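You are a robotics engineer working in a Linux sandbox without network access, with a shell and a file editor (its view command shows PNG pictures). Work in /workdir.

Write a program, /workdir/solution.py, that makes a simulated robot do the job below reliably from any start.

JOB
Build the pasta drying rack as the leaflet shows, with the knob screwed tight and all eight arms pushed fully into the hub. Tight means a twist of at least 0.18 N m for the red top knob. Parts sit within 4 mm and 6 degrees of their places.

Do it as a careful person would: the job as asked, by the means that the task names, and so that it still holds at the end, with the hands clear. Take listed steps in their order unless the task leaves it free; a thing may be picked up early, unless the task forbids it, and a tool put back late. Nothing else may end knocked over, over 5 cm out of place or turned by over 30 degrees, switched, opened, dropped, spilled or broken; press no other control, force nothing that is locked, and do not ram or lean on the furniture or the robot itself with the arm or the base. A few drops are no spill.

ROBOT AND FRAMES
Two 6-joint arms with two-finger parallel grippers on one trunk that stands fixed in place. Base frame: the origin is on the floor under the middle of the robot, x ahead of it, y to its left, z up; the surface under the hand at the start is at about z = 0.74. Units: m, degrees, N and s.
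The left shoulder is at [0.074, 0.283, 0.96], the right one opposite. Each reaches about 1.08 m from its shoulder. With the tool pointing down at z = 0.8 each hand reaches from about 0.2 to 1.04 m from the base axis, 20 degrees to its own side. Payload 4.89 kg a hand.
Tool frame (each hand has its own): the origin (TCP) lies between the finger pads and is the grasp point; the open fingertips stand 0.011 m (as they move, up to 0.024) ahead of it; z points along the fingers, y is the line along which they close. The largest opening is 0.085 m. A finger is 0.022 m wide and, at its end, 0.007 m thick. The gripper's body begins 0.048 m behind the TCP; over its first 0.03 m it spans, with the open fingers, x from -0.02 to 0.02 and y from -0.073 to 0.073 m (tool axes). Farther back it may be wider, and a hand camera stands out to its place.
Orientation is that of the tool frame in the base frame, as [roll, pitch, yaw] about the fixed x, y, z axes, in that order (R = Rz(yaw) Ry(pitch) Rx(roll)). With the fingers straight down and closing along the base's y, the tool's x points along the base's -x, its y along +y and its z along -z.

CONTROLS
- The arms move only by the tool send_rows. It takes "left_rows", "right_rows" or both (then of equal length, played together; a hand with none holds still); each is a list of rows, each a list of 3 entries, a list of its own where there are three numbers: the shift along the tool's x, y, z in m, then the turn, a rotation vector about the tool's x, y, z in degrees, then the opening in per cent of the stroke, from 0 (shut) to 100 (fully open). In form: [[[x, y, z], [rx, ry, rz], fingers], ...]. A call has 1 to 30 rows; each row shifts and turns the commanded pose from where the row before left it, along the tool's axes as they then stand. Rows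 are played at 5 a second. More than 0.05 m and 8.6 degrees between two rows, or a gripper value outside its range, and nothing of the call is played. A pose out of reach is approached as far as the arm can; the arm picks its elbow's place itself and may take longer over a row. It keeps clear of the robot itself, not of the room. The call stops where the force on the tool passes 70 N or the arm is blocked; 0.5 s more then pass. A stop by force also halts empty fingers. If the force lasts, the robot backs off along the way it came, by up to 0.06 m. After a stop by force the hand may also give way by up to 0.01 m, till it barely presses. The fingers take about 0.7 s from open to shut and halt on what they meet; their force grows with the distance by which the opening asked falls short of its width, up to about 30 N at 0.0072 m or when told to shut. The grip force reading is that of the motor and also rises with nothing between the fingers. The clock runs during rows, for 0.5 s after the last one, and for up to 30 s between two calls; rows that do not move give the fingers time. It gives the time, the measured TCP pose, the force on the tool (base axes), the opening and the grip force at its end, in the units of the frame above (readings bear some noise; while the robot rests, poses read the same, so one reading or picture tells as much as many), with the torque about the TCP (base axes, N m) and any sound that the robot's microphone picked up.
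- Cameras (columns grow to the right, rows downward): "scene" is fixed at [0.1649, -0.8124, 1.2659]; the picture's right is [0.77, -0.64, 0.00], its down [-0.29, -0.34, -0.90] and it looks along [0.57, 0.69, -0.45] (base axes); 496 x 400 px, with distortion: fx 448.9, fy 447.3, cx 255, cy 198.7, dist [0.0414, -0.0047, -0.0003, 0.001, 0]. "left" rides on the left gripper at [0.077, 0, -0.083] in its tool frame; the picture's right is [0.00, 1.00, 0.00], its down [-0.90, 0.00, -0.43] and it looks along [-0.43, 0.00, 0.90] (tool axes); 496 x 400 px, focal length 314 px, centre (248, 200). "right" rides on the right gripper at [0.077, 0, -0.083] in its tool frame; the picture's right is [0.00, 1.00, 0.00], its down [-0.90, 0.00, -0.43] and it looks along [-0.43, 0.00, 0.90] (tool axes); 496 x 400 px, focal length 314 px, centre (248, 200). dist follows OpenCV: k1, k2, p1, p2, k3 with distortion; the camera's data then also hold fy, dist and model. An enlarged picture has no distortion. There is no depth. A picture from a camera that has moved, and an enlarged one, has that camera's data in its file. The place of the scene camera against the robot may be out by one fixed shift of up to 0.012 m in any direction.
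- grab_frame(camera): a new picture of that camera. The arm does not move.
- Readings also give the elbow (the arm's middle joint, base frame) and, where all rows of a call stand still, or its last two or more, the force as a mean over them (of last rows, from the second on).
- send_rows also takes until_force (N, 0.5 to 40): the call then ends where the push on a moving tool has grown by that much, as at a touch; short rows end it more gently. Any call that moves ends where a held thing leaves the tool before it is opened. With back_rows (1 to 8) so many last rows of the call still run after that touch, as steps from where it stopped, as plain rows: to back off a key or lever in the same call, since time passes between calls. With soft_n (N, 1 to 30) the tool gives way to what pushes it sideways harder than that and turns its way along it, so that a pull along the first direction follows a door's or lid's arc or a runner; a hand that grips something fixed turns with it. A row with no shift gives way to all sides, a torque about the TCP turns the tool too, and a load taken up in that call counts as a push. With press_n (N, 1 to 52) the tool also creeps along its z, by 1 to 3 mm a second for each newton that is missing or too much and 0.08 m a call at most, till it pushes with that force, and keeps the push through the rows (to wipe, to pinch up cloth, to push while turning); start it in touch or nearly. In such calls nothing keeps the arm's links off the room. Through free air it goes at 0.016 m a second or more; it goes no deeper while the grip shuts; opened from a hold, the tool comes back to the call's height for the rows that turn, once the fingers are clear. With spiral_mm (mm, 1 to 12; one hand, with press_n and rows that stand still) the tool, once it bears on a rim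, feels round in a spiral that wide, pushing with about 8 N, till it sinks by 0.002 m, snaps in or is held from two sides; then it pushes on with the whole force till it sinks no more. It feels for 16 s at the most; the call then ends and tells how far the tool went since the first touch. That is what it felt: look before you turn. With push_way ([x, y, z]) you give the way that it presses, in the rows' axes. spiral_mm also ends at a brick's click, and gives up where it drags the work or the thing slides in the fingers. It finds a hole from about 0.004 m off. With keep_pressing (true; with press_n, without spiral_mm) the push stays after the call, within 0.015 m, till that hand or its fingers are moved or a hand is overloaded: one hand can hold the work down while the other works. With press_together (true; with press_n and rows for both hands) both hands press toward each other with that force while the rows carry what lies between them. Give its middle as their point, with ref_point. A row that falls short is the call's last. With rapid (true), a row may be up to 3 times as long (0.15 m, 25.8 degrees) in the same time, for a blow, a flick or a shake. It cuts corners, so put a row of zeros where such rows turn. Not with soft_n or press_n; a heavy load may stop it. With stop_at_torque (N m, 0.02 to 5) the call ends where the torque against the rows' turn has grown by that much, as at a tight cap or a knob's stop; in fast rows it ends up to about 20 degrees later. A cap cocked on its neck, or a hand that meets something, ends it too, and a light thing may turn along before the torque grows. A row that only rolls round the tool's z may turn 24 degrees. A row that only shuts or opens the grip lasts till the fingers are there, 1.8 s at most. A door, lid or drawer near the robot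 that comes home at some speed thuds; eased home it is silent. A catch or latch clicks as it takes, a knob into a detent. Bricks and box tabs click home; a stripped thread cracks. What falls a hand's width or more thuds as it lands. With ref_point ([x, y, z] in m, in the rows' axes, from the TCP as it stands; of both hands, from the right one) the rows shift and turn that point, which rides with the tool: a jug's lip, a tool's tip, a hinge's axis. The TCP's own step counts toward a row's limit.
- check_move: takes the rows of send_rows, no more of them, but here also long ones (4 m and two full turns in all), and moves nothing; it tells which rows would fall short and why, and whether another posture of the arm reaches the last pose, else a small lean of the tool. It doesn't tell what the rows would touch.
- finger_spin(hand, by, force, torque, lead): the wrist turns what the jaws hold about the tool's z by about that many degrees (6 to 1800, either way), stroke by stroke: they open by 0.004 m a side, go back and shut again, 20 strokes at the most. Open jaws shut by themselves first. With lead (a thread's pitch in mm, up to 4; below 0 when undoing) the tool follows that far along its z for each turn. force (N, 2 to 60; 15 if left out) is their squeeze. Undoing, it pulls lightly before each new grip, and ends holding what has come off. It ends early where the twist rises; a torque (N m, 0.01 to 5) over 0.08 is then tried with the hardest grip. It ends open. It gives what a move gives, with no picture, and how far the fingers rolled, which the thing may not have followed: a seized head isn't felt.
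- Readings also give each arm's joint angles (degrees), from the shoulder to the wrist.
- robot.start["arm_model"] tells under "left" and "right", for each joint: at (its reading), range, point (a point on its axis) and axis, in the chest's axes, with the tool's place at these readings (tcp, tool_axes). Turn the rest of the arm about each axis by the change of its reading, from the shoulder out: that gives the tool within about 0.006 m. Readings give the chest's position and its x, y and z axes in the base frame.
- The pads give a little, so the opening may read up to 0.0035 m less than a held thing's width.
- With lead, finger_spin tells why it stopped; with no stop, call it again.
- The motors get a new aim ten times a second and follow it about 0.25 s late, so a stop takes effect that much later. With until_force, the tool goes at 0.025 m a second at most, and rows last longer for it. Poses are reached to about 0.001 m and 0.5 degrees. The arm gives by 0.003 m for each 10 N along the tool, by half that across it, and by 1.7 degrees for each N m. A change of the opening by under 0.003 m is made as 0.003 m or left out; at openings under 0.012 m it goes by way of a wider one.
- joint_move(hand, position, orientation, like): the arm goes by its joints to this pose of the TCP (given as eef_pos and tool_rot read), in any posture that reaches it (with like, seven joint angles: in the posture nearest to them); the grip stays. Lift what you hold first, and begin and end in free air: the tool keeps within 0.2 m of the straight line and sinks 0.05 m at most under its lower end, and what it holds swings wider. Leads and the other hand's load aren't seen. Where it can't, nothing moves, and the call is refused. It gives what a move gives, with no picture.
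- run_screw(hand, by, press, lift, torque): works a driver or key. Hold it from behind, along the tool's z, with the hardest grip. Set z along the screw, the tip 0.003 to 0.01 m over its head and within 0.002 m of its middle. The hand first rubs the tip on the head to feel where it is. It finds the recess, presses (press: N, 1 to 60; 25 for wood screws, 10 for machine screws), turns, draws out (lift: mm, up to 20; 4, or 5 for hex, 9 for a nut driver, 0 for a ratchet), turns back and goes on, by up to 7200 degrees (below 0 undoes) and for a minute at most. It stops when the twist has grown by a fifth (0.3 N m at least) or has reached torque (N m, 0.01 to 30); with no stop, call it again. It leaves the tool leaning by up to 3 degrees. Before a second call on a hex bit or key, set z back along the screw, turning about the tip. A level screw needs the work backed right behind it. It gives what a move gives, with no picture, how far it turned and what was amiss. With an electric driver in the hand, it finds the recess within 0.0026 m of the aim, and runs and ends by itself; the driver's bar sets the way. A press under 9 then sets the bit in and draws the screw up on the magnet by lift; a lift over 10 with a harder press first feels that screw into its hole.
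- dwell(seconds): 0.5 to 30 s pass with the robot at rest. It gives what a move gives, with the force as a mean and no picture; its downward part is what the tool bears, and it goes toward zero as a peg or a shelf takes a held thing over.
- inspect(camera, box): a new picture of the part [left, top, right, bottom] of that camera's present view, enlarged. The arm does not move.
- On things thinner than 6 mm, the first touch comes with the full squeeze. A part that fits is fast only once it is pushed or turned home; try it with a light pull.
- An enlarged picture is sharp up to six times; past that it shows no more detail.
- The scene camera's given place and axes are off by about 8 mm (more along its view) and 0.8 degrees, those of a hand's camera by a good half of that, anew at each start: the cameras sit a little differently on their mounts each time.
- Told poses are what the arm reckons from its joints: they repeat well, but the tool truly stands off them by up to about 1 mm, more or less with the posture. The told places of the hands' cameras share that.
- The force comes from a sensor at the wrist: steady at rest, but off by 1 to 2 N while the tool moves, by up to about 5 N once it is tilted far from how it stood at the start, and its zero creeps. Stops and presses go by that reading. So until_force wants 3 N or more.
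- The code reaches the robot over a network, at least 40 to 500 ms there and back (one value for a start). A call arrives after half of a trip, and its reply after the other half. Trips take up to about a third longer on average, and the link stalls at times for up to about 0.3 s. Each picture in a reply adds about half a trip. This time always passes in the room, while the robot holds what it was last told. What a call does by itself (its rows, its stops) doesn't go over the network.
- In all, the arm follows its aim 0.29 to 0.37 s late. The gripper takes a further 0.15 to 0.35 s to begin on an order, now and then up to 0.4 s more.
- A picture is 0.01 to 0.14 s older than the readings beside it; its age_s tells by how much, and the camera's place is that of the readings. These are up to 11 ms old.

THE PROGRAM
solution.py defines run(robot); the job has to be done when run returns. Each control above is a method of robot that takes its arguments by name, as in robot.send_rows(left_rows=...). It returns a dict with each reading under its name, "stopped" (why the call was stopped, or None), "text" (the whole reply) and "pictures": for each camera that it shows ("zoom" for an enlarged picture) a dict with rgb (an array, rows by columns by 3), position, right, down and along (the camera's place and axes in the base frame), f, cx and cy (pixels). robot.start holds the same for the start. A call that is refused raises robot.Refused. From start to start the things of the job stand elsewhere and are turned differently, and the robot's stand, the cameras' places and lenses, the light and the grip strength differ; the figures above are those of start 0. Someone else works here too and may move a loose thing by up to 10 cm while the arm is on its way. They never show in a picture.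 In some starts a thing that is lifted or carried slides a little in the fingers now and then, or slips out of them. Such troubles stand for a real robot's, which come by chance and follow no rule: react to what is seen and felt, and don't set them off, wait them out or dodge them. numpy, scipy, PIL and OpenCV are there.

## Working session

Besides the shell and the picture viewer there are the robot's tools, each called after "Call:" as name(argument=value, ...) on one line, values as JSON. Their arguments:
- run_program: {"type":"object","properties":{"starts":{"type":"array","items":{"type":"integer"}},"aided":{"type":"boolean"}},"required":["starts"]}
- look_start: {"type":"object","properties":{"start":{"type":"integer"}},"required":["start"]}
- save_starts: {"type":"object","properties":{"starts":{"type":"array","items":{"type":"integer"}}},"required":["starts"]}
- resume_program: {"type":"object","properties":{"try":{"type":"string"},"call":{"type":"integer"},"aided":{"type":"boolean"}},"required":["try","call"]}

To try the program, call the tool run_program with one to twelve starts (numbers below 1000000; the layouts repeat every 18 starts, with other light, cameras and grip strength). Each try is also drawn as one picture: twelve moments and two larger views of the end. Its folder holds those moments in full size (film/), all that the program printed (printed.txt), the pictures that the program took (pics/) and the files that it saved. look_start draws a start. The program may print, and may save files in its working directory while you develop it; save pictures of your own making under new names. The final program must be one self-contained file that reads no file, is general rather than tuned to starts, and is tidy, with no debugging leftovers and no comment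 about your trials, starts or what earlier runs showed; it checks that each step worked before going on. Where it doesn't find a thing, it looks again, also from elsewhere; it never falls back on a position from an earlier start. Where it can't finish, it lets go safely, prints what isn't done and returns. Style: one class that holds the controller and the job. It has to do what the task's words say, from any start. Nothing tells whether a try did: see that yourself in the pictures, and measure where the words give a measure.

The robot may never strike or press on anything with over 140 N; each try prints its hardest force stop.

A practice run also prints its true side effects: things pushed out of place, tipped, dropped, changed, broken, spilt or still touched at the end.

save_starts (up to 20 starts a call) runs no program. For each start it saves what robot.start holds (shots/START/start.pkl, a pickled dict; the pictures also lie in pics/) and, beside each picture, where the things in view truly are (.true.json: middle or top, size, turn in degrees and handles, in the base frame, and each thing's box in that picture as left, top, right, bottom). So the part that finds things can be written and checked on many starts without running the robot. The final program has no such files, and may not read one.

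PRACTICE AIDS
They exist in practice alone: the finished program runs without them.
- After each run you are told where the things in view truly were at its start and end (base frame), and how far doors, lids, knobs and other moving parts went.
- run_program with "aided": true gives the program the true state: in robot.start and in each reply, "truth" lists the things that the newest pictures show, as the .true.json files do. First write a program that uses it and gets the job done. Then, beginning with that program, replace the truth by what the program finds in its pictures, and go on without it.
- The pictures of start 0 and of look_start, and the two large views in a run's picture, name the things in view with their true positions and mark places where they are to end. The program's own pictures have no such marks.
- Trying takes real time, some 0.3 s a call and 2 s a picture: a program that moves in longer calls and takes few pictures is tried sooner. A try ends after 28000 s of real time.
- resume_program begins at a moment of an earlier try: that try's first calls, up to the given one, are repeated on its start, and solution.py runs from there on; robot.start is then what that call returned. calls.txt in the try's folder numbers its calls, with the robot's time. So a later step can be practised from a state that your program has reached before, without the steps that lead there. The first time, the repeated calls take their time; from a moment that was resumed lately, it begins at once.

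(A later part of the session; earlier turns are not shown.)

View /workdir/m_scene.png

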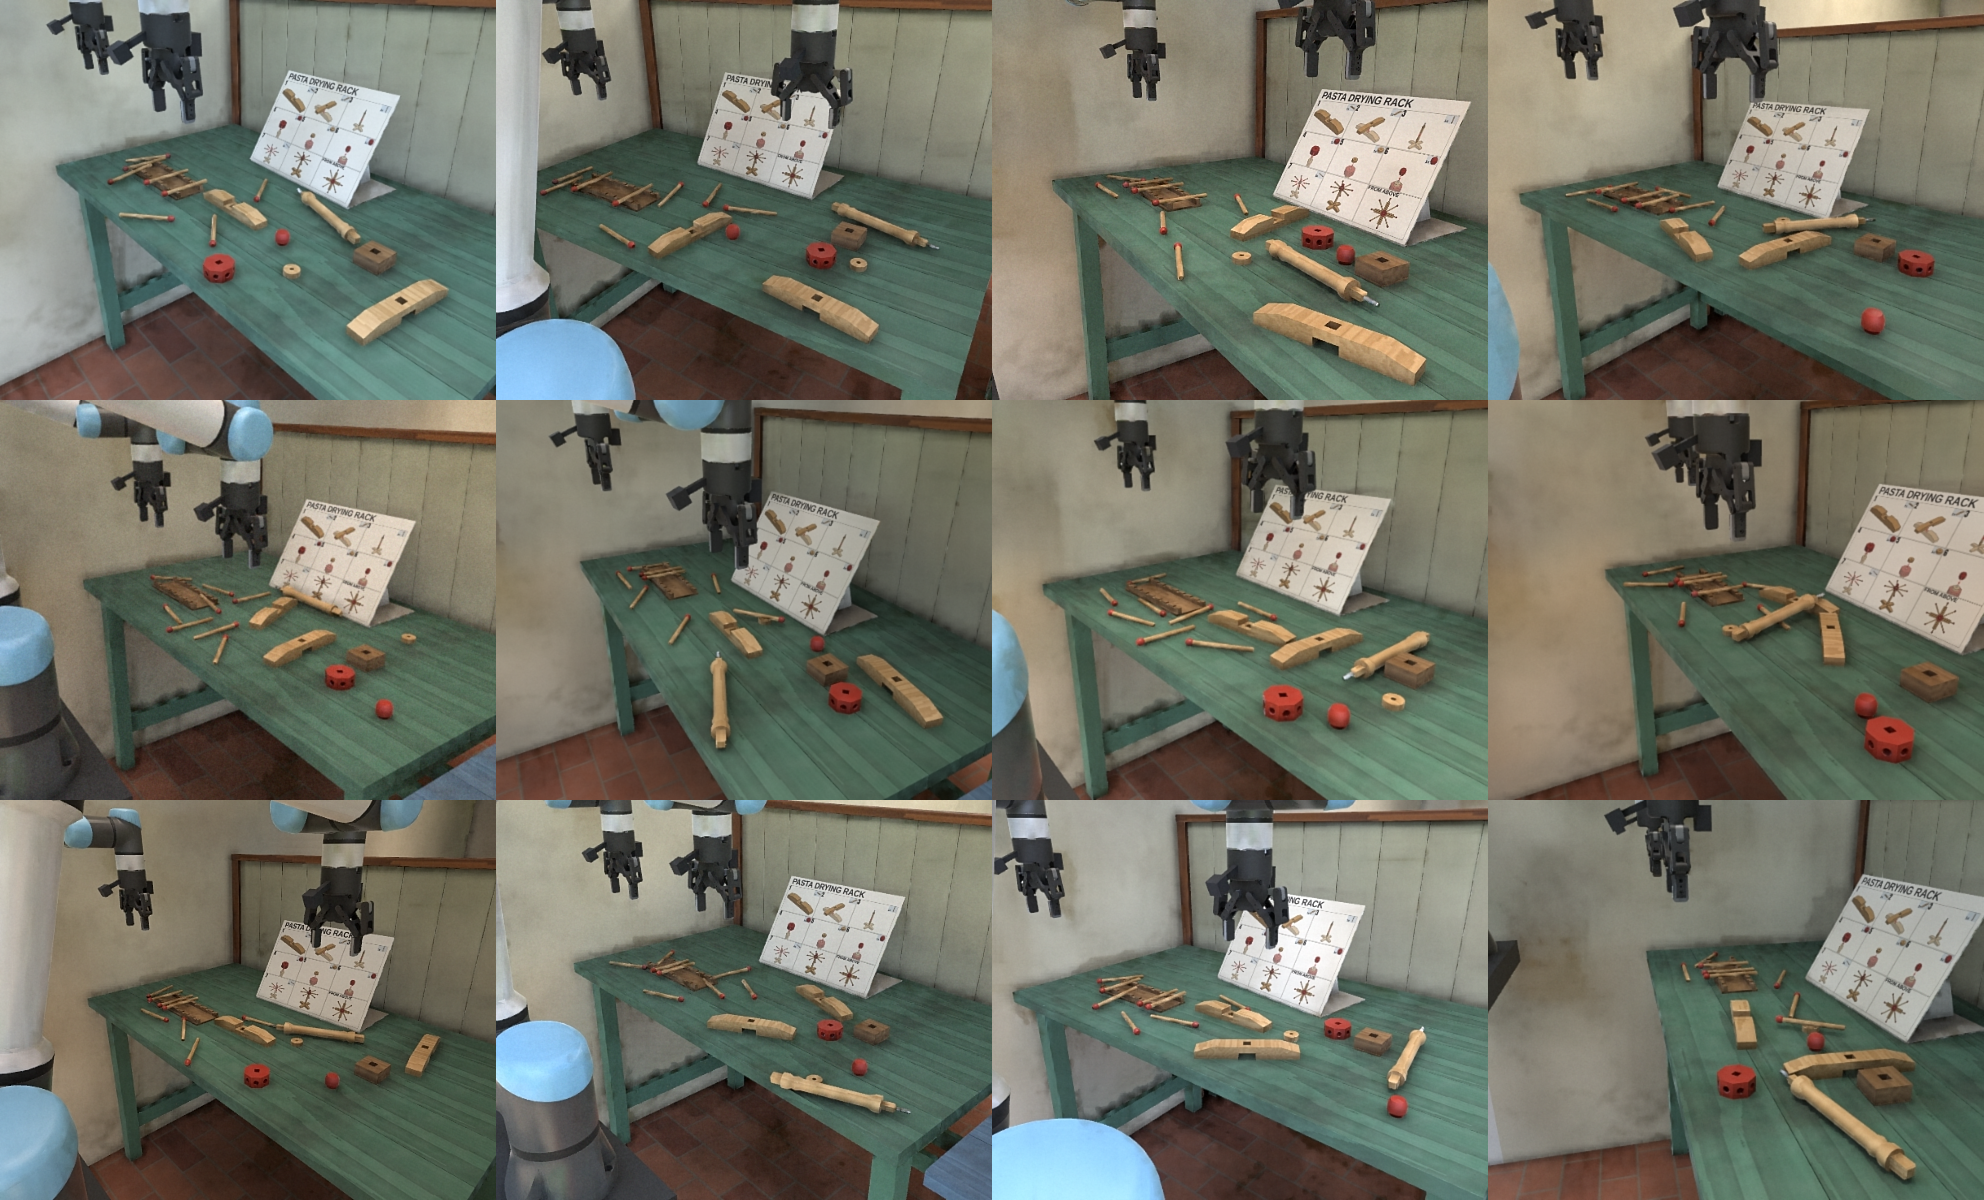

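View /workdir/m_right.png

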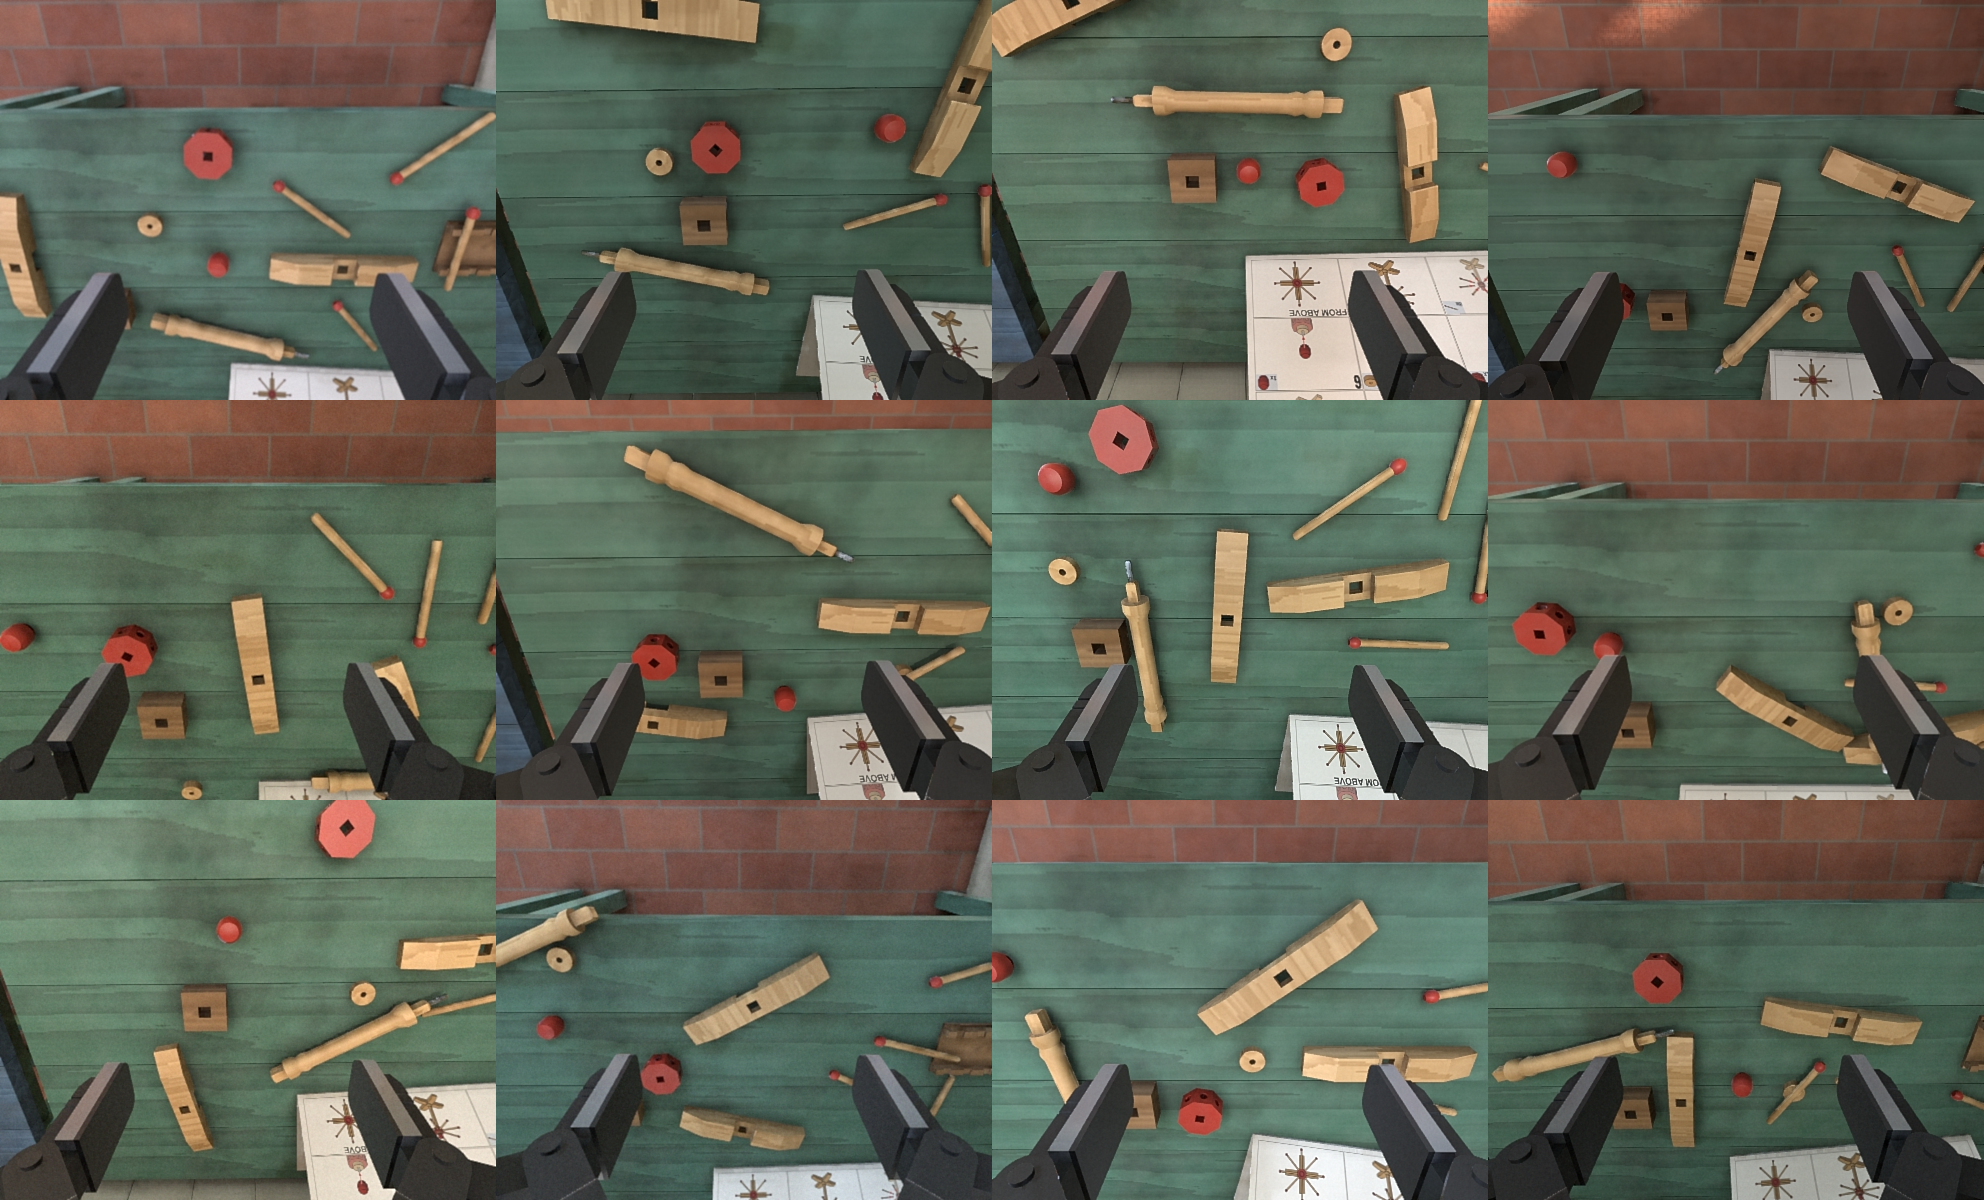

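View /workdir/m_left.png

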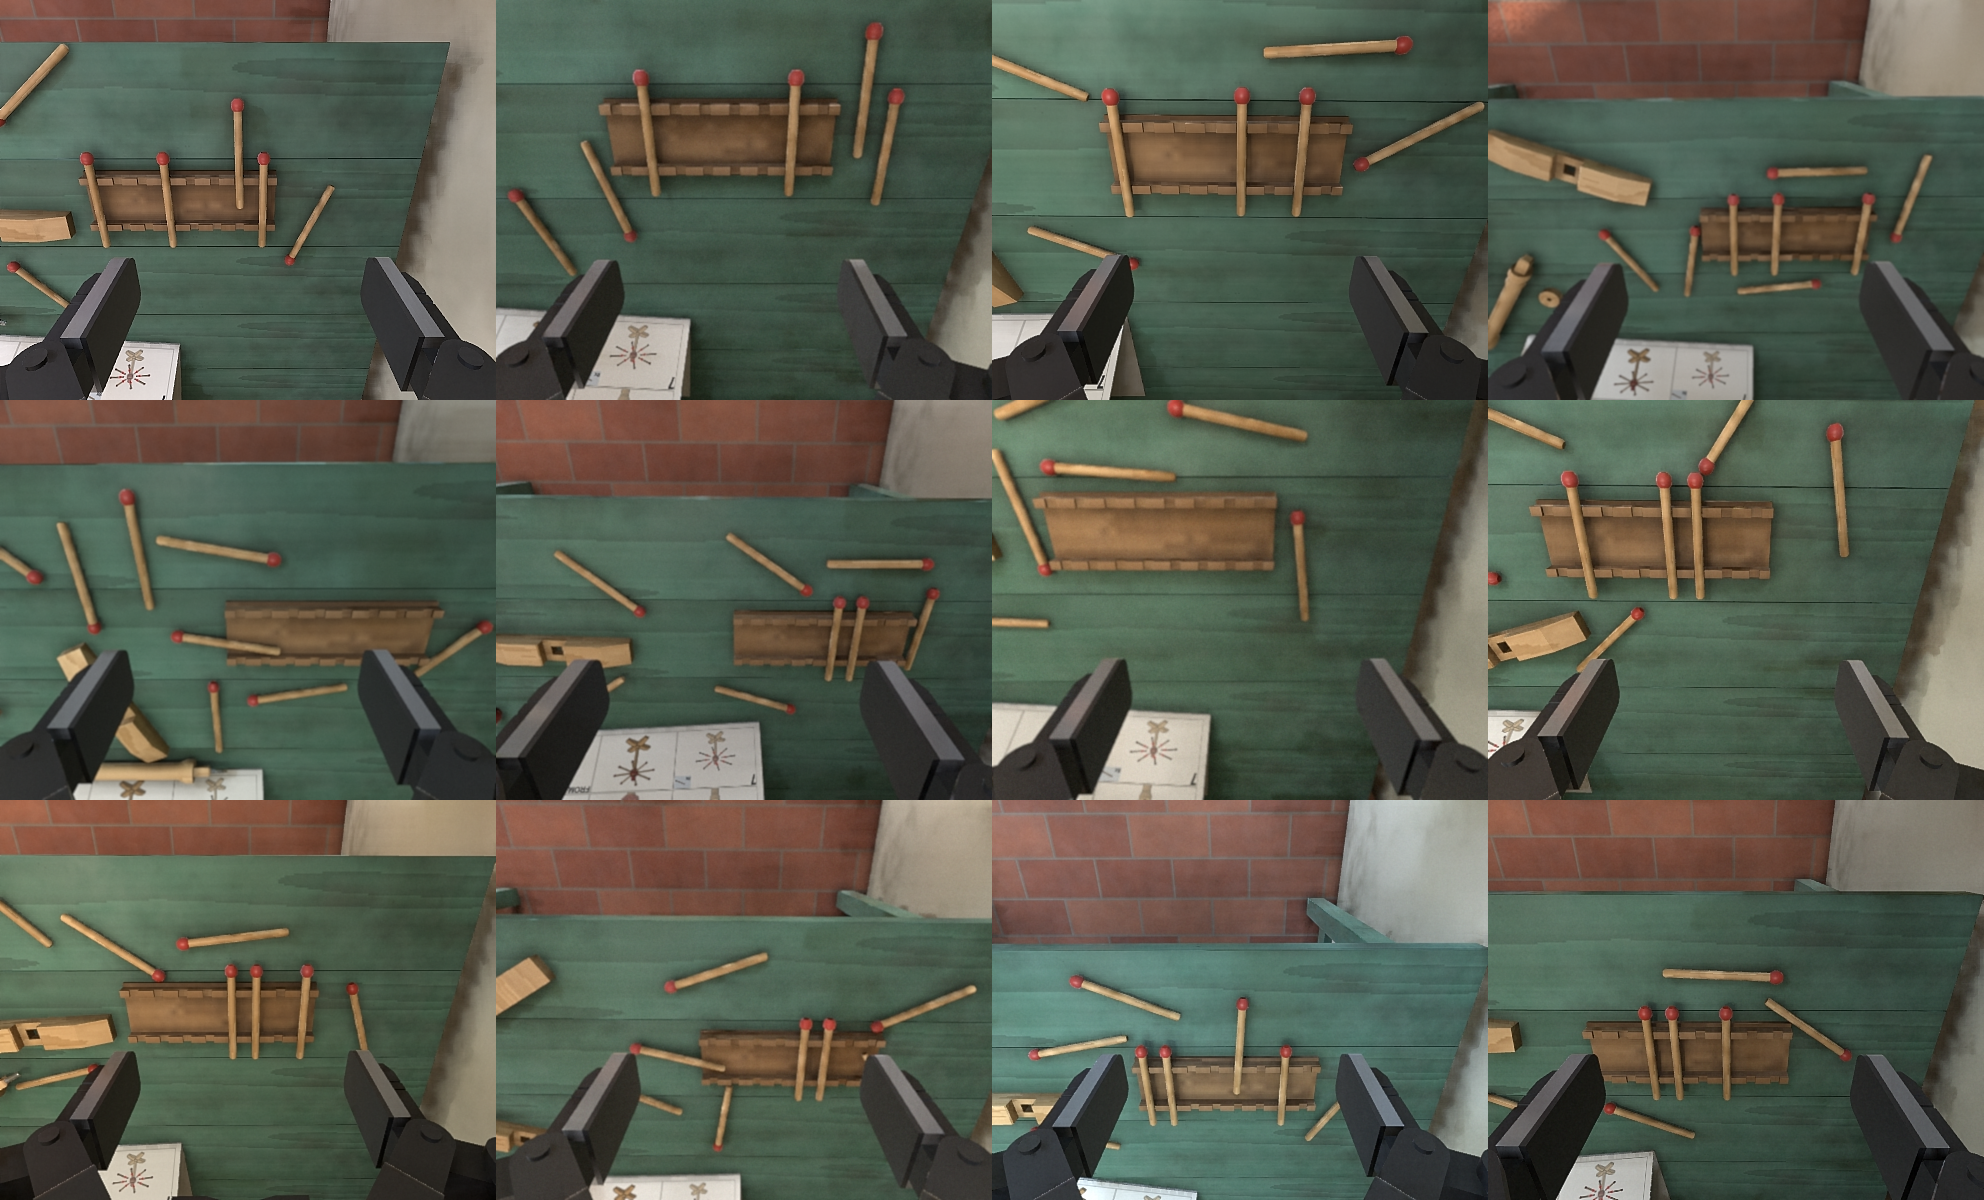

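```bash
cd /workdir; cat > solution.py <<'E'
import numpy as np
from PIL import Image
def run(robot):
    for i,b in enumerate([[240,60,410,210],[275,70,335,130],[310,75,370,135],[340,85,400,145],[255,110,315,170],[295,115,355,175],[325,125,385,185],[250,130,310,190],[280,140,340,200],[310,150,370,210]]):
        r=robot.inspect(camera='scene',box=b)
        print(r['text'])
        p=r['pictures']['zoom']
        print({k:(v if k!='rgb' else v.shape) for k,v in p.items()})
E
python3 - <<'E'
import json,glob
for s in range(18):
    th={}
    for f in glob.glob(f'/workdir/shots/{s}/pics/*.true.json'):
        for t in json.load(open(f))['things']:
            th[(t['name'],tuple(t['centre']))]=t
    print('--',s)
    for k in sorted(th):
        t=th[k]; print('  ',t['name'][:12],t['centre'],t['yaw'],t['tilt'],t['foot_top_z'], t['size'] if s in(1,2) else '')
E
```

```text
-- 0
   drying arm [0.578, 0.08, 0.746] -52.0 15 [0.735, 0.757] 
   drying arm [0.661, 0.33, 0.757] -179.0 8 [0.739, 0.775] 
   drying arm [0.666, -0.076, 0.746] -127.0 15 [0.735, 0.757] 
   drying arm [0.725, 0.138, 0.761] 180.0 0 [0.753, 0.769] 
   drying arm [0.725, 0.234, 0.761] 180.0 0 [0.753, 0.769] 
   drying arm [0.725, 0.362, 0.761] 180.0 0 [0.753, 0.769] 
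   drying arm [0.772, 0.43, 0.746] -23.0 15 [0.735, 0.757] 
   drying arm [0.891, 0.017, 0.746] -143.0 15 [0.735, 0.757] 
   lower rack f [0.763, -0.024, 0.754] -92.0 0 [0.74, 0.768] 
   red rack hub [0.579, -0.216, 0.754] -94.0 0 [0.74, 0.768] 
   red top knob [0.752, -0.212, 0.755] 79.0 0 [0.74, 0.771] 
   turned rack  [0.908, -0.195, 0.757] 162.0 90 [0.739, 0.774] 
   upper rack f [0.748, -0.51, 0.754] 85.0 0 [0.74, 0.768] 
   wooden colla [0.687, -0.308, 0.746] 136.0 0 [0.74, 0.752] 
-- 1
   drying arm [0.52, 0.068, 0.746] -101.0 8 [0.736, 0.757] [0.14, 0.016, 0.016]
   drying arm [0.632, 0.41, 0.746] -178.0 15 [0.735, 0.757] [0.14, 0.016, 0.016]
   drying arm [0.675, 0.17, 0.761] -180.0 0 [0.753, 0.769] [0.14, 0.016, 0.016]
   drying arm [0.675, 0.33, 0.761] -180.0 0 [0.753, 0.769] [0.14, 0.016, 0.016]
   drying arm [0.695, 0.444, 0.746] -179.0 15 [0.735, 0.757] [0.14, 0.016, 0.016]
   drying arm [0.751, 0.108, 0.746] 16.0 15 [0.735, 0.757] [0.14, 0.016, 0.016]
   drying arm [0.785, -0.126, 0.746] 109.0 15 [0.735, 0.757] [0.14, 0.016, 0.016]
   drying arm [0.811, 0.01, 0.746] -161.0 15 [0.735, 0.757] [0.14, 0.016, 0.016]
   lower rack f [0.617, -0.078, 0.754] -11.0 0 [0.74, 0.768] [0.22, 0.036, 0.028]
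   red rack hub [0.687, -0.369, 0.754] -134.0 0 [0.74, 0.768] [0.058, 0.058, 0.028]
   red top knob [0.665, -0.158, 0.755] -59.0 0 [0.74, 0.771] [0.032, 0.032, 0.031]
   turned rack  [0.873, -0.436, 0.757] -14.0 90 [0.739, 0.774] [0.034, 0.034, 0.279]
   upper rack f [0.541, -0.429, 0.754] -6.0 0 [0.74, 0.768] [0.036, 0.22, 0.028]
   wooden colla [0.707, -0.444, 0.746] 179.0 0 [0.74, 0.752] [0.034, 0.034, 0.012]
-- 2
   drying arm [0.481, -0.168, 0.746] 67.0 8 [0.736, 0.757] [0.14, 0.016, 0.016]
   drying arm [0.521, 0.357, 0.746] 93.0 15 [0.735, 0.757] [0.14, 0.016, 0.016]
   drying arm [0.541, 0.043, 0.746] -112.0 15 [0.735, 0.757] [0.14, 0.016, 0.016]
   drying arm [0.606, 0.455, 0.746] -61.0 15 [0.735, 0.757] [0.14, 0.016, 0.016]
   drying arm [0.625, 0.266, 0.761] -180.0 0 [0.753, 0.769] [0.14, 0.016, 0.016]
   drying arm [0.625, 0.33, 0.761] -180.0 0 [0.753, 0.769] [0.14, 0.016, 0.016]
   drying arm [0.627, 0.137, 0.761] -180.0 18 [0.751, 0.771] [0.14, 0.016, 0.016]
   drying arm [0.753, 0.067, 0.746] 68.0 15 [0.735, 0.757] [0.14, 0.016, 0.016]
   leaflet [0.968, -0.107, 0.873] -89.0 0 [0.74, 1.005] [0.42, 0.193, 0.265]
   lower rack f [0.735, -0.087, 0.754] -164.0 0 [0.74, 0.768] [0.22, 0.036, 0.028]
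   red rack hub [0.748, -0.219, 0.754] 103.0 0 [0.74, 0.768] [0.058, 0.058, 0.028]
   red top knob [0.73, -0.316, 0.755] -170.0 0 [0.74, 0.771] [0.032, 0.032, 0.031]
   turned rack  [0.641, -0.343, 0.757] -1.0 90 [0.739, 0.774] [0.034, 0.034, 0.279]
   upper rack f [0.535, -0.504, 0.754] 21.0 0 [0.74, 0.768] [0.036, 0.22, 0.028]
   wooden colla [0.579, -0.216, 0.746] -41.0 0 [0.74, 0.752] [0.034, 0.034, 0.012]
-- 3
   drying arm [0.627, 0.388, 0.746] -89.0 8 [0.736, 0.757] 
   drying arm [0.673, 0.53, 0.746] -8.0 15 [0.735, 0.757] 
   drying arm [0.725, 0.27, 0.761] 180.0 0 [0.753, 0.769] 
   drying arm [0.725, 0.334, 0.761] 180.0 0 [0.753, 0.769] 
   drying arm [0.725, 0.462, 0.761] 180.0 0 [0.753, 0.769] 
   drying arm [0.781, 0.101, 0.746] -149.0 15 [0.735, 0.757] 
   drying arm [0.784, 0.2, 0.746] 170.0 15 [0.735, 0.757] 
   drying arm [0.835, 0.345, 0.746] 97.0 15 [0.735, 0.757] 
   lower rack f [0.619, 0.044, 0.754] 70.0 0 [0.74, 0.768] 
   red rack hub [0.823, -0.378, 0.754] -12.0 0 [0.74, 0.768] 
   red top knob [0.586, -0.406, 0.755] 170.0 0 [0.74, 0.771] 
   turned rack  [0.881, -0.138, 0.757] 55.0 90 [0.739, 0.774] 
   upper rack f [0.722, -0.158, 0.754] 78.0 0 [0.74, 0.768] 
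   wooden colla [0.855, -0.049, 0.746] -28.0 0 [0.74, 0.752] 
-- 4
   drying arm [0.559, -0.148, 0.746] 47.0 15 [0.735, 0.757] 
   drying arm [0.57, 0.115, 0.746] 80.0 15 [0.735, 0.757] 
   drying arm [0.574, 0.024, 0.746] -178.0 8 [0.736, 0.757] 
   drying arm [0.608, -0.052, 0.746] 4.0 15 [0.735, 0.757] 
   drying arm [0.692, 0.119, 0.751] -98.0 3 [0.74, 0.762] 
   drying arm [0.716, 0.403, 0.746] 138.0 15 [0.735, 0.757] 
   drying arm [0.78, 0.216, 0.746] -80.0 15 [0.735, 0.757] 
   drying arm [0.828, 0.1, 0.746] -179.0 15 [0.735, 0.757] 
   lower rack f [0.804, -0.04, 0.754] -156.0 0 [0.74, 0.768] 
   red rack hub [0.68, -0.42, 0.754] -122.0 0 [0.74, 0.768] 
   red top knob [0.659, -0.558, 0.755] -21.0 0 [0.74, 0.771] 
   turned rack  [0.932, -0.026, 0.757] 2.0 90 [0.732, 0.781] 
   upper rack f [0.716, -0.256, 0.754] 98.0 0 [0.74, 0.768] 
   wooden colla [0.97, -0.365, 0.746] -86.0 0 [0.74, 0.752] 
-- 5
   drying arm [0.612, 0.317, 0.746] 91.0 15 [0.735, 0.757] 
   drying arm [0.615, 0.17, 0.746] 55.0 8 [0.736, 0.757] 
   drying arm [0.645, -0.063, 0.746] 49.0 15 [0.735, 0.757] 
   drying arm [0.716, 0.396, 0.746] 178.0 15 [0.735, 0.757] 
   drying arm [0.725, 0.266, 0.761] 180.0 0 [0.753, 0.769] 
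   drying arm [0.725, 0.298, 0.761] 180.0 0 [0.753, 0.769] 
   drying arm [0.842, -0.11, 0.757] -52.0 0 [0.749, 0.765] 
   drying arm [0.849, 0.155, 0.746] 72.0 15 [0.735, 0.757] 
   lower rack f [0.75, -0.147, 0.754] -92.0 0 [0.74, 0.768] 
   red rack hub [0.81, -0.48, 0.754] 43.0 0 [0.74, 0.768] 
   red top knob [0.887, -0.296, 0.755] -169.0 0 [0.74, 0.771] 
   turned rack  [0.611, -0.351, 0.757] 155.0 90 [0.739, 0.774] 
   upper rack f [0.925, -0.496, 0.754] -10.0 0 [0.74, 0.768] 
   wooden colla [0.854, -0.123, 0.746] -31.0 0 [0.74, 0.752] 
-- 6
   drying arm [0.49, 0.164, 0.746] 108.0 15 [0.735, 0.757] 
   drying arm [0.505, 0.033, 0.746] 180.0 15 [0.735, 0.757] 
   drying arm [0.518, 0.34, 0.746] -101.0 15 [0.735, 0.757] 
   drying arm [0.555, -0.082, 0.746] 126.0 8 [0.736, 0.757] 
   drying arm [0.565, 0.202, 0.746] -94.0 105 [0.735, 0.757] 
   drying arm [0.612, 0.096, 0.746] 9.0 15 [0.735, 0.757] 
   drying arm [0.674, 0.415, 0.746] -171.0 15 [0.735, 0.757] 
   drying arm [0.747, 0.018, 0.746] -93.0 15 [0.735, 0.757] 
   lower rack f [0.658, -0.057, 0.754] -81.0 0 [0.74, 0.768] 
   red rack hub [0.494, -0.322, 0.754] 146.0 0 [0.74, 0.768] 
   red top knob [0.531, -0.401, 0.755] 138.0 0 [0.74, 0.771] 
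   turned rack  [0.761, -0.335, 0.757] -89.0 90 [0.739, 0.774] 
   upper rack f [0.698, -0.219, 0.754] 86.0 0 [0.74, 0.768] 
   wooden colla [0.639, -0.423, 0.746] 118.0 0 [0.74, 0.752] 
-- 7
   drying arm [0.599, 0.344, 0.746] -35.0 135 [0.734, 0.759] 
   drying arm [0.604, 0.098, 0.746] -113.0 15 [0.735, 0.757] 
   drying arm [0.678, 0.453, 0.746] -167.0 15 [0.735, 0.757] 
   drying arm [0.725, 0.17, 0.761] 180.0 0 [0.753, 0.769] 
   drying arm [0.725, 0.266, 0.761] 180.0 0 [0.753, 0.769] 
   drying arm [0.725, 0.298, 0.761] 180.0 0 [0.753, 0.769] 
   drying arm [0.774, -0.016, 0.746] 87.0 15 [0.735, 0.757] 
   drying arm [0.867, 0.171, 0.746] 134.0 8 [0.736, 0.757] 
   lower rack f [0.872, 0.036, 0.754] -74.0 0 [0.74, 0.768] 
   red rack hub [0.678, -0.473, 0.754] 87.0 0 [0.74, 0.768] 
   red top knob [0.704, -0.399, 0.755] 20.0 0 [0.74, 0.771] 
   turned rack  [0.777, -0.051, 0.766] -164.0 85 [0.737, 0.795] 
   upper rack f [0.82, -0.163, 0.754] -34.0 0 [0.74, 0.768] 
   wooden colla [0.658, -0.04, 0.746] 82.0 0 [0.74, 0.752] 
-- 8
   drying arm [0.533, -0.009, 0.746] -137.0 15 [0.735, 0.757] 
   drying arm [0.574, 0.268, 0.746] -84.0 15 [0.735, 0.757] 
   drying arm [0.588, 0.12, 0.746] 55.0 23 [0.735, 0.758] 
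   drying arm [0.675, 0.266, 0.761] -180.0 0 [0.753, 0.769] 
   drying arm [0.675, 0.298, 0.761] -180.0 0 [0.753, 0.769] 
   drying arm [0.675, 0.362, 0.761] -180.0 0 [0.753, 0.769] 
   drying arm [0.702, 0.448, 0.746] -162.0 15 [0.735, 0.757] 
   drying arm [0.791, -0.005, 0.746] 106.0 15 [0.735, 0.757] 
   lower rack f [0.709, -0.014, 0.754] -86.0 0 [0.74, 0.768] 
   red rack hub [0.567, -0.22, 0.754] 133.0 0 [0.74, 0.768] 
   red top knob [0.68, -0.352, 0.755] 25.0 0 [0.74, 0.771] 
   turned rack  [0.844, -0.17, 0.757] -150.0 90 [0.739, 0.774] 
   upper rack f [0.97, -0.434, 0.754] 102.0 0 [0.74, 0.768] 
   wooden colla [0.774, -0.166, 0.746] -26.0 0 [0.74, 0.752] 
-- 9
   drying arm [0.596, 0.145, 0.746] -71.0 15 [0.735, 0.757] 
   drying arm [0.646, 0.425, 0.746] -64.0 15 [0.735, 0.757] 
   drying arm [0.725, 0.266, 0.761] 180.0 0 [0.753, 0.769] 
   drying arm [0.725, 0.298, 0.761] 180.0 0 [0.753, 0.769] 
   drying arm [0.729, 0.086, 0.75] -104.0 7 [0.739, 0.761] 
   drying arm [0.773, 0.397, 0.75] 35.0 16 [0.738, 0.762] 
   drying arm [0.808, 0.019, 0.746] -117.0 15 [0.735, 0.757] 
   drying arm [0.854, 0.149, 0.746] -9.0 8 [0.736, 0.757] 
   lower rack f [0.897, -0.186, 0.754] -104.0 0 [0.74, 0.768] 
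   red rack hub [0.773, -0.316, 0.754] -174.0 0 [0.74, 0.768] 
   red top knob [0.687, -0.472, 0.755] -22.0 0 [0.74, 0.771] 
   turned rack  [0.573, -0.504, 0.756] 23.0 90 [0.736, 0.777] 
   upper rack f [0.645, -0.172, 0.754] 30.0 0 [0.74, 0.768] 
   wooden colla [0.584, -0.435, 0.746] -14.0 0 [0.74, 0.752] 
-- 10
   drying arm [0.592, 0.225, 0.746] -113.0 15 [0.735, 0.757] 
   drying arm [0.66, 0.368, 0.757] 176.0 8 [0.739, 0.774] 
   drying arm [0.665, 0.147, 0.746] -79.0 15 [0.735, 0.757] 
   drying arm [0.725, 0.238, 0.761] 180.0 0 [0.753, 0.769] 
   drying arm [0.725, 0.27, 0.761] 180.0 0 [0.753, 0.769] 
   drying arm [0.725, 0.43, 0.761] 180.0 0 [0.753, 0.769] 
   drying arm [0.785, 0.511, 0.746] 152.0 15 [0.735, 0.757] 
   drying arm [0.844, 0.103, 0.746] -107.0 15 [0.735, 0.757] 
   lower rack f [0.77, 0.05, 0.754] -90.0 0 [0.74, 0.768] 
   red rack hub [0.854, -0.198, 0.754] -10.0 0 [0.74, 0.768] 
   red top knob [0.637, -0.42, 0.755] 143.0 0 [0.74, 0.771] 
   turned rack  [0.832, -0.371, 0.757] 97.0 90 [0.739, 0.774] 
   upper rack f [0.645, -0.095, 0.754] -143.0 0 [0.74, 0.768] 
   wooden colla [0.769, -0.126, 0.746] 100.0 0 [0.74, 0.752] 
-- 11
   drying arm [0.62, 0.295, 0.746] 88.0 15 [0.735, 0.757] 
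   drying arm [0.695, 0.404, 0.746] 54.0 8 [0.736, 0.757] 
   drying arm [0.725, 0.202, 0.761] 180.0 0 [0.753, 0.769] 
   drying arm [0.725, 0.234, 0.761] 180.0 0 [0.753, 0.769] 
   drying arm [0.725, 0.298, 0.761] 180.0 0 [0.753, 0.769] 
   drying arm [0.814, -0.136, 0.757] 147.0 0 [0.749, 0.765] 
   drying arm [0.826, -0.008, 0.746] 65.0 15 [0.735, 0.757] 
   drying arm [0.854, 0.183, 0.746] -116.0 15 [0.735, 0.757] 
   lower rack f [0.688, -0.081, 0.754] 81.0 0 [0.74, 0.768] 
   red rack hub [0.62, -0.325, 0.754] 135.0 0 [0.74, 0.768] 
   red top knob [0.795, -0.217, 0.755] -114.0 0 [0.74, 0.771] 
   turned rack  [0.735, -0.447, 0.757] -165.0 90 [0.739, 0.774] 
   upper rack f [0.819, -0.311, 0.754] -93.0 0 [0.74, 0.768] 
   wooden colla [0.817, -0.135, 0.746] 160.0 0 [0.74, 0.752] 
-- 12
   drying arm [0.602, 0.285, 0.746] -103.0 15 [0.735, 0.757] 
   drying arm [0.613, 0.435, 0.746] -18.0 8 [0.736, 0.757] 
   drying arm [0.702, 0.107, 0.746] 176.0 15 [0.735, 0.757] 
   drying arm [0.725, 0.188, 0.761] -180.0 0 [0.753, 0.769] 
   drying arm [0.725, 0.284, 0.761] -180.0 0 [0.753, 0.769] 
   drying arm [0.725, 0.348, 0.761] -180.0 0 [0.753, 0.769] 
   drying arm [0.789, 0.474, 0.746] 113.0 15 [0.735, 0.757] 
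   drying arm [0.841, 0.244, 0.746] -82.0 15 [0.735, 0.757] 
   lower rack f [0.674, 0.007, 0.754] 170.0 0 [0.74, 0.768] 
   red rack hub [0.657, -0.137, 0.754] -4.0 0 [0.74, 0.768] 
   red top knob [0.594, -0.226, 0.755] 61.0 0 [0.74, 0.771] 
   turned rack  [0.887, -0.386, 0.757] -49.0 90 [0.739, 0.774] 
   upper rack f [0.854, -0.233, 0.754] -53.0 0 [0.74, 0.768] 
   wooden colla [0.614, -0.345, 0.746] 153.0 0 [0.74, 0.752] 
-- 13
   drying arm [0.574, 0.232, 0.746] -79.0 15 [0.735, 0.757] 
   drying arm [0.659, 0.526, 0.746] 12.0 15 [0.735, 0.757] 
   drying arm [0.695, -0.037, 0.746] -2.0 8 [0.736, 0.757] 
   drying arm [0.725, 0.27, 0.761] 180.0 0 [0.753, 0.769] 
   drying arm [0.725, 0.302, 0.761] 180.0 0 [0.753, 0.769] 
   drying arm [0.725, 0.43, 0.761] 180.0 0 [0.753, 0.769] 
   drying arm [0.82, 0.127, 0.746] 85.0 15 [0.735, 0.757] 
   drying arm [0.824, 0.369, 0.746] 84.0 15 [0.735, 0.757] 
   lower rack f [0.758, 0.107, 0.754] 93.0 0 [0.74, 0.768] 
   red rack hub [0.658, -0.233, 0.754] -36.0 0 [0.74, 0.768] 
   red top knob [0.748, -0.231, 0.755] 158.0 0 [0.74, 0.771] 
   turned rack  [0.674, -0.1, 0.757] -73.0 90 [0.739, 0.774] 
   upper rack f [0.685, -0.437, 0.754] 106.0 0 [0.74, 0.768] 
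   wooden colla [0.885, -0.151, 0.746] 2.0 0 [0.74, 0.752] 
-- 14
   drying arm [0.614, 0.289, 0.746] -104.0 15 [0.735, 0.757] 
   drying arm [0.626, 0.076, 0.746] 113.0 15 [0.735, 0.757] 
   drying arm [0.629, -0.111, 0.746] 88.0 8 [0.736, 0.757] 
   drying arm [0.725, 0.17, 0.761] 180.0 0 [0.753, 0.769] 
   drying arm [0.725, 0.266, 0.761] 180.0 0 [0.753, 0.769] 
   drying arm [0.725, 0.298, 0.761] 180.0 0 [0.753, 0.769] 
   drying arm [0.749, 0.446, 0.746] 56.0 15 [0.735, 0.757] 
   drying arm [0.864, 0.062, 0.746] 57.0 15 [0.735, 0.757] 
   lower rack f [0.748, -0.009, 0.754] -93.0 0 [0.74, 0.768] 
   red rack hub [0.842, -0.232, 0.754] -90.0 0 [0.74, 0.768] 
   red top knob [0.916, -0.374, 0.755] 79.0 0 [0.74, 0.771] 
   turned rack  [0.653, -0.523, 0.757] -93.0 90 [0.739, 0.774] 
   upper rack f [0.676, -0.256, 0.754] 82.0 0 [0.74, 0.768] 
   wooden colla [0.597, -0.179, 0.746] -143.0 0 [0.74, 0.752] 
-- 15
   drying arm [0.503, 0.196, 0.746] -81.0 15 [0.735, 0.757] 
   drying arm [0.625, 0.202, 0.761] 180.0 0 [0.753, 0.769] 
   drying arm [0.625, 0.234, 0.761] 180.0 0 [0.753, 0.769] 
   drying arm [0.625, 0.266, 0.761] 180.0 0 [0.753, 0.769] 
   drying arm [0.625, 0.298, 0.761] 180.0 0 [0.753, 0.769] 
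   drying arm [0.625, 0.362, 0.761] 180.0 0 [0.753, 0.769] 
   drying arm [0.625, 0.411, 0.746] -166.0 15 [0.735, 0.757] 
   drying arm [0.744, 0.062, 0.746] -108.0 15 [0.735, 0.757] 
   leaflet [0.99, -0.143, 0.873] -88.0 0 [0.74, 1.005] 
   lower rack f [0.67, -0.05, 0.754] -90.0 0 [0.74, 0.768] 
   red rack hub [0.718, -0.287, 0.754] -28.0 0 [0.74, 0.768] 
   red top knob [0.538, -0.311, 0.755] -157.0 0 [0.74, 0.771] 
   turned rack  [0.682, -0.205, 0.757] -110.0 90 [0.739, 0.774] 
   upper rack f [0.549, -0.06, 0.754] 34.0 0 [0.74, 0.768] 
   wooden colla [0.769, -0.085, 0.746] 103.0 0 [0.74, 0.752] 
-- 16
   drying arm [0.591, 0.191, 0.746] -56.0 15 [0.735, 0.757] 
   drying arm [0.603, 0.083, 0.746] -20.0 15 [0.735, 0.757] 
   drying arm [0.687, -0.056, 0.746] 69.0 15 [0.735, 0.757] 
   drying arm [0.71, 0.428, 0.746] 4.0 15 [0.735, 0.757] 
   drying arm [0.725, 0.234, 0.761] 180.0 0 [0.753, 0.769] 
   drying arm [0.725, 0.266, 0.761] 180.0 0 [0.753, 0.769] 
   drying arm [0.725, 0.362, 0.761] 180.0 0 [0.753, 0.769] 
   drying arm [0.866, 0.068, 0.746] -78.0 8 [0.736, 0.757] 
   lower rack f [0.778, -0.026, 0.754] -97.0 0 [0.74, 0.768] 
   red rack hub [0.629, -0.365, 0.754] -101.0 0 [0.74, 0.768] 
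   red top knob [0.625, -0.452, 0.755] 45.0 0 [0.74, 0.771] 
   turned rack  [0.69, -0.43, 0.757] 177.0 90 [0.739, 0.774] 
   upper rack f [0.771, -0.203, 0.754] -73.0 0 [0.74, 0.768] 
   wooden colla [0.586, -0.064, 0.746] 170.0 0 [0.74, 0.752] 
-- 17
   drying arm [0.49, 0.039, 0.746] 111.0 15 [0.735, 0.757] 
   drying arm [0.566, 0.453, 0.746] -113.0 15 [0.735, 0.757] 
   drying arm [0.579, -0.024, 0.746] -78.0 15 [0.735, 0.757] 
   drying arm [0.625, 0.17, 0.761] 180.0 0 [0.753, 0.769] 
   drying arm [0.625, 0.202, 0.761] 180.0 0 [0.753, 0.769] 
   drying arm [0.625, 0.266, 0.761] 180.0 0 [0.753, 0.769] 
   drying arm [0.625, 0.298, 0.761] 180.0 0 [0.753, 0.769] 
   drying arm [0.721, 0.254, 0.746] -95.0 15 [0.735, 0.757] 
   lower rack f [0.724, -0.065, 0.754] 137.0 0 [0.74, 0.768] 
   red rack hub [0.496, -0.18, 0.754] -152.0 0 [0.74, 0.768] 
   red top knob [0.681, -0.224, 0.755] 112.0 0 [0.74, 0.771] 
   turned rack  [0.716, -0.449, 0.757] 45.0 90 [0.739, 0.774] 
   upper rack f [0.542, -0.492, 0.754] 151.0 0 [0.74, 0.768] 
   wooden colla [0.484, -0.102, 0.746] 43.0 0 [0.74, 0.752] 
```

Call:
run_program(starts=[0])

```text
start 0: the program ran to its end; ended at 1 s after 10 calls; force stops 0; side effects: none; picture: runs/002_start0/film.png
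truly, at the start (base frame, m): lower rack foot middle [0.763, -0.024, 0.754], turned -92.0 degrees; upper rack foot middle [0.748, -0.51, 0.754], turned 85.0 degrees; turned rack post middle [0.908, -0.195, 0.757], turned 162.0 degrees; red rack hub middle [0.579, -0.216, 0.754], turned -94.0 degrees; wooden collar middle [0.687, -0.308, 0.746], turned 136.0 degrees; drying arm middle [0.725, 0.362, 0.761], turned 180.0 degrees; drying arm middle [0.772, 0.43, 0.746], turned -23.0 degrees; drying arm middle [0.578, 0.08, 0.746], turned -52.0 degrees; drying arm middle [0.891, 0.017, 0.746], turned -143.0 degrees; drying arm middle [0.725, 0.234, 0.761], turned 180.0 degrees; drying arm middle [0.666, -0.076, 0.746], turned -127.0 degrees; drying arm middle [0.661, 0.33, 0.757], turned -179.0 degrees; drying arm middle [0.725, 0.138, 0.761], turned 180.0 degrees; red top knob middle [0.752, -0.212, 0.755], turned 79.0 degrees
truly, at the end (base frame, m): lower rack foot middle [0.763, -0.024, 0.754], turned -92.0 degrees; upper rack foot middle [0.748, -0.51, 0.754], turned 85.0 degrees; turned rack post middle [0.908, -0.195, 0.757], turned 162.0 degrees; red rack hub middle [0.579, -0.216, 0.754], turned -94.0 degrees; wooden collar middle [0.687, -0.308, 0.746], turned 136.0 degrees; drying arm middle [0.725, 0.362, 0.761], turned 180.0 degrees; drying arm middle [0.772, 0.43, 0.746], turned -23.0 degrees; drying arm middle [0.578, 0.08, 0.746], turned -52.0 degrees; drying arm middle [0.891, 0.017, 0.746], turned -143.0 degrees; drying arm middle [0.725, 0.234, 0.761], turned 180.0 degrees; drying arm middle [0.666, -0.076, 0.746], turned -127.0 degrees; drying arm middle [0.661, 0.33, 0.757], turned -179.0 degrees; drying arm middle [0.725, 0.138, 0.761],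 turned 180.0 degrees; red top knob middle [0.752, -0.212, 0.755], turned 79.0 degrees
 'cy': 846.7, 'age_s': 0.107, 'rgb': (394, 496, 3)}
6.58 times; it has an f, cx and cy of its own
{'position': array([ 0.1649, -0.8124,  1.2659]), 'right': array([ 0.7674, -0.6412,  0.    ]), 'down': array([-0.2858, -0.342 , -0.8952]), 'along': array([ 0.574 ,  0.6869, -0.4457]), 'f': 2953.3, 'cx': -308.8, 'cy': 813.0, 'age_s': 0.12, 'rgb': (394, 496, 3)}
6.57 times; it has an f, cx and cy of its own
{'position': array([ 0.1649, -0.8124,  1.2659]), 'right': array([ 0.7674, -0.6412,  0.    ]), 'down': array([-0.2858, -0.342 , -0.8952]), 'along': array([ 0.574 ,  0.6869, -0.4457]), 'f': 2949.3, 'cx': -503.3, 'cy': 746.3, 'age_s': 0.067, 'rgb': (394, 496, 3)}
6.56 times; it has an f, cx and cy of its own
{'position': array([ 0.1649, -0.8124,  1.2659]), 'right': array([ 0.7674, -0.6412,  0.    ]), 'down': array([-0.2858, -0.342 , -0.8952]), 'along': array([ 0.574 ,  0.6869, -0.4457]), 'f': 2945.3, 'cx': 51.3, 'cy': 582.8, 'age_s': 0.09, 'rgb': (394, 496, 3)}
6.56 times; it has an f, cx and cy of its own
{'position': array([ 0.1649, -0.8124,  1.2659]), 'right': array([ 0.7674, -0.6412,  0.    ]), 'down': array([-0.2858, -0.342 , -0.8952]), 'along': array([ 0.574 ,  0.6869, -0.4457]), 'f': 2945.3, 'cx': -210.0, 'cy': 549.7, 'age_s': 0.104, 'rgb': (394, 496, 3)}
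6.56 times; it has an f, cx and cy of its own
{'position': array([ 0.1649, -0.8124,  1.2659]), 'right': array([ 0.7674, -0.6412,  0.    ]), 'down': array([-0.2858, -0.342 , -0.8952]), 'along': array([ 0.574 ,  0.6869, -0.4457]), 'f': 2945.3, 'cx': -405.8, 'cy': 483.7, 'age_s': 0.117, 'rgb': (394, 496, 3)}
6.55 times; it has an f, cx and cy of its own
{'position': array([ 0.1649, -0.8124,  1.2659]), 'right': array([ 0.7674, -0.6412,  0.    ]), 'down': array([-0.2858, -0.342 , -0.8952]), 'along': array([ 0.574 ,  0.6869, -0.4457]), 'f': 2941.3, 'cx': 84.3, 'cy': 451.1, 'age_s': 0.064, 'rgb': (394, 496, 3)}
6.55 times; it has an f, cx and cy of its own
{'position': array([ 0.1649, -0.8124,  1.2659]), 'right': array([ 0.7674, -0.6412,  0.    ]), 'down': array([-0.2858, -0.342 , -0.8952]), 'along': array([ 0.574 ,  0.6869, -0.4457]), 'f': 2941.3, 'cx': -111.8, 'cy': 385.6, 'age_s': 0.087, 'rgb': (394, 496, 3)}
6.55 times; it has an f, cx and cy of its own
{'position': array([ 0.1649, -0.8124,  1.2659]), 'right': array([ 0.7674, -0.6412,  0.    ]), 'down': array([-0.2858, -0.342 , -0.8952]), 'along': array([ 0.574 ,  0.6869, -0.4457]), 'f': 2941.3, 'cx': -307.3, 'cy': 319.7, 'age_s': 0.1, 'rgb': (394, 496, 3)}
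```

```bash
cd /workdir; ls runs/002_start0 runs/002_start0/pics; cat runs/002_start0/calls.txt; python3 -c "
from PIL import Image
import glob
fs=sorted(glob.glob('runs/002_start0/pics/*zoom*.png'))
print(fs)
W=Image.new('RGB',(496*4,400*3))
for i,f in enumerate(fs): W.paste(Image.open(f),(496*(i%4),400*(i//4)))
W.save('m.png')"
```

```text
runs/002_start0:
calls.txt
film
film.png
pics
printed.txt
solution.py

runs/002_start0/pics:
000_left.json
000_left.png
000_right.json
000_right.png
000_scene.json
000_scene.png
001_zoom.json
001_zoom.png
002_zoom.json
002_zoom.png
003_zoom.json
003_zoom.png
004_zoom.json
004_zoom.png
005_zoom.json
005_zoom.png
006_zoom.json
006_zoom.png
007_zoom.json
007_zoom.png
008_zoom.json
008_zoom.png
009_zoom.json
009_zoom.png
010_zoom.json
010_zoom.png
1 0.1 s inspect
2 0.1 s inspect
3 0.2 s inspect
4 0.3 s inspect
5 0.4 s inspect
6 0.5 s inspect
7 0.6 s inspect
8 0.6 s inspect
9 0.7 s inspect
10 0.8 s inspect
['runs/002_start0/pics/001_zoom.png', 'runs/002_start0/pics/002_zoom.png', 'runs/002_start0/pics/003_zoom.png', 'runs/002_start0/pics/004_zoom.png', 'runs/002_start0/pics/005_zoom.png', 'runs/002_start0/pics/006_zoom.png', 'runs/002_start0/pics/007_zoom.png', 'runs/002_start0/pics/008_zoom.png', 'runs/002_start0/pics/009_zoom.png', 'runs/002_start0/pics/010_zoom.png']
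```

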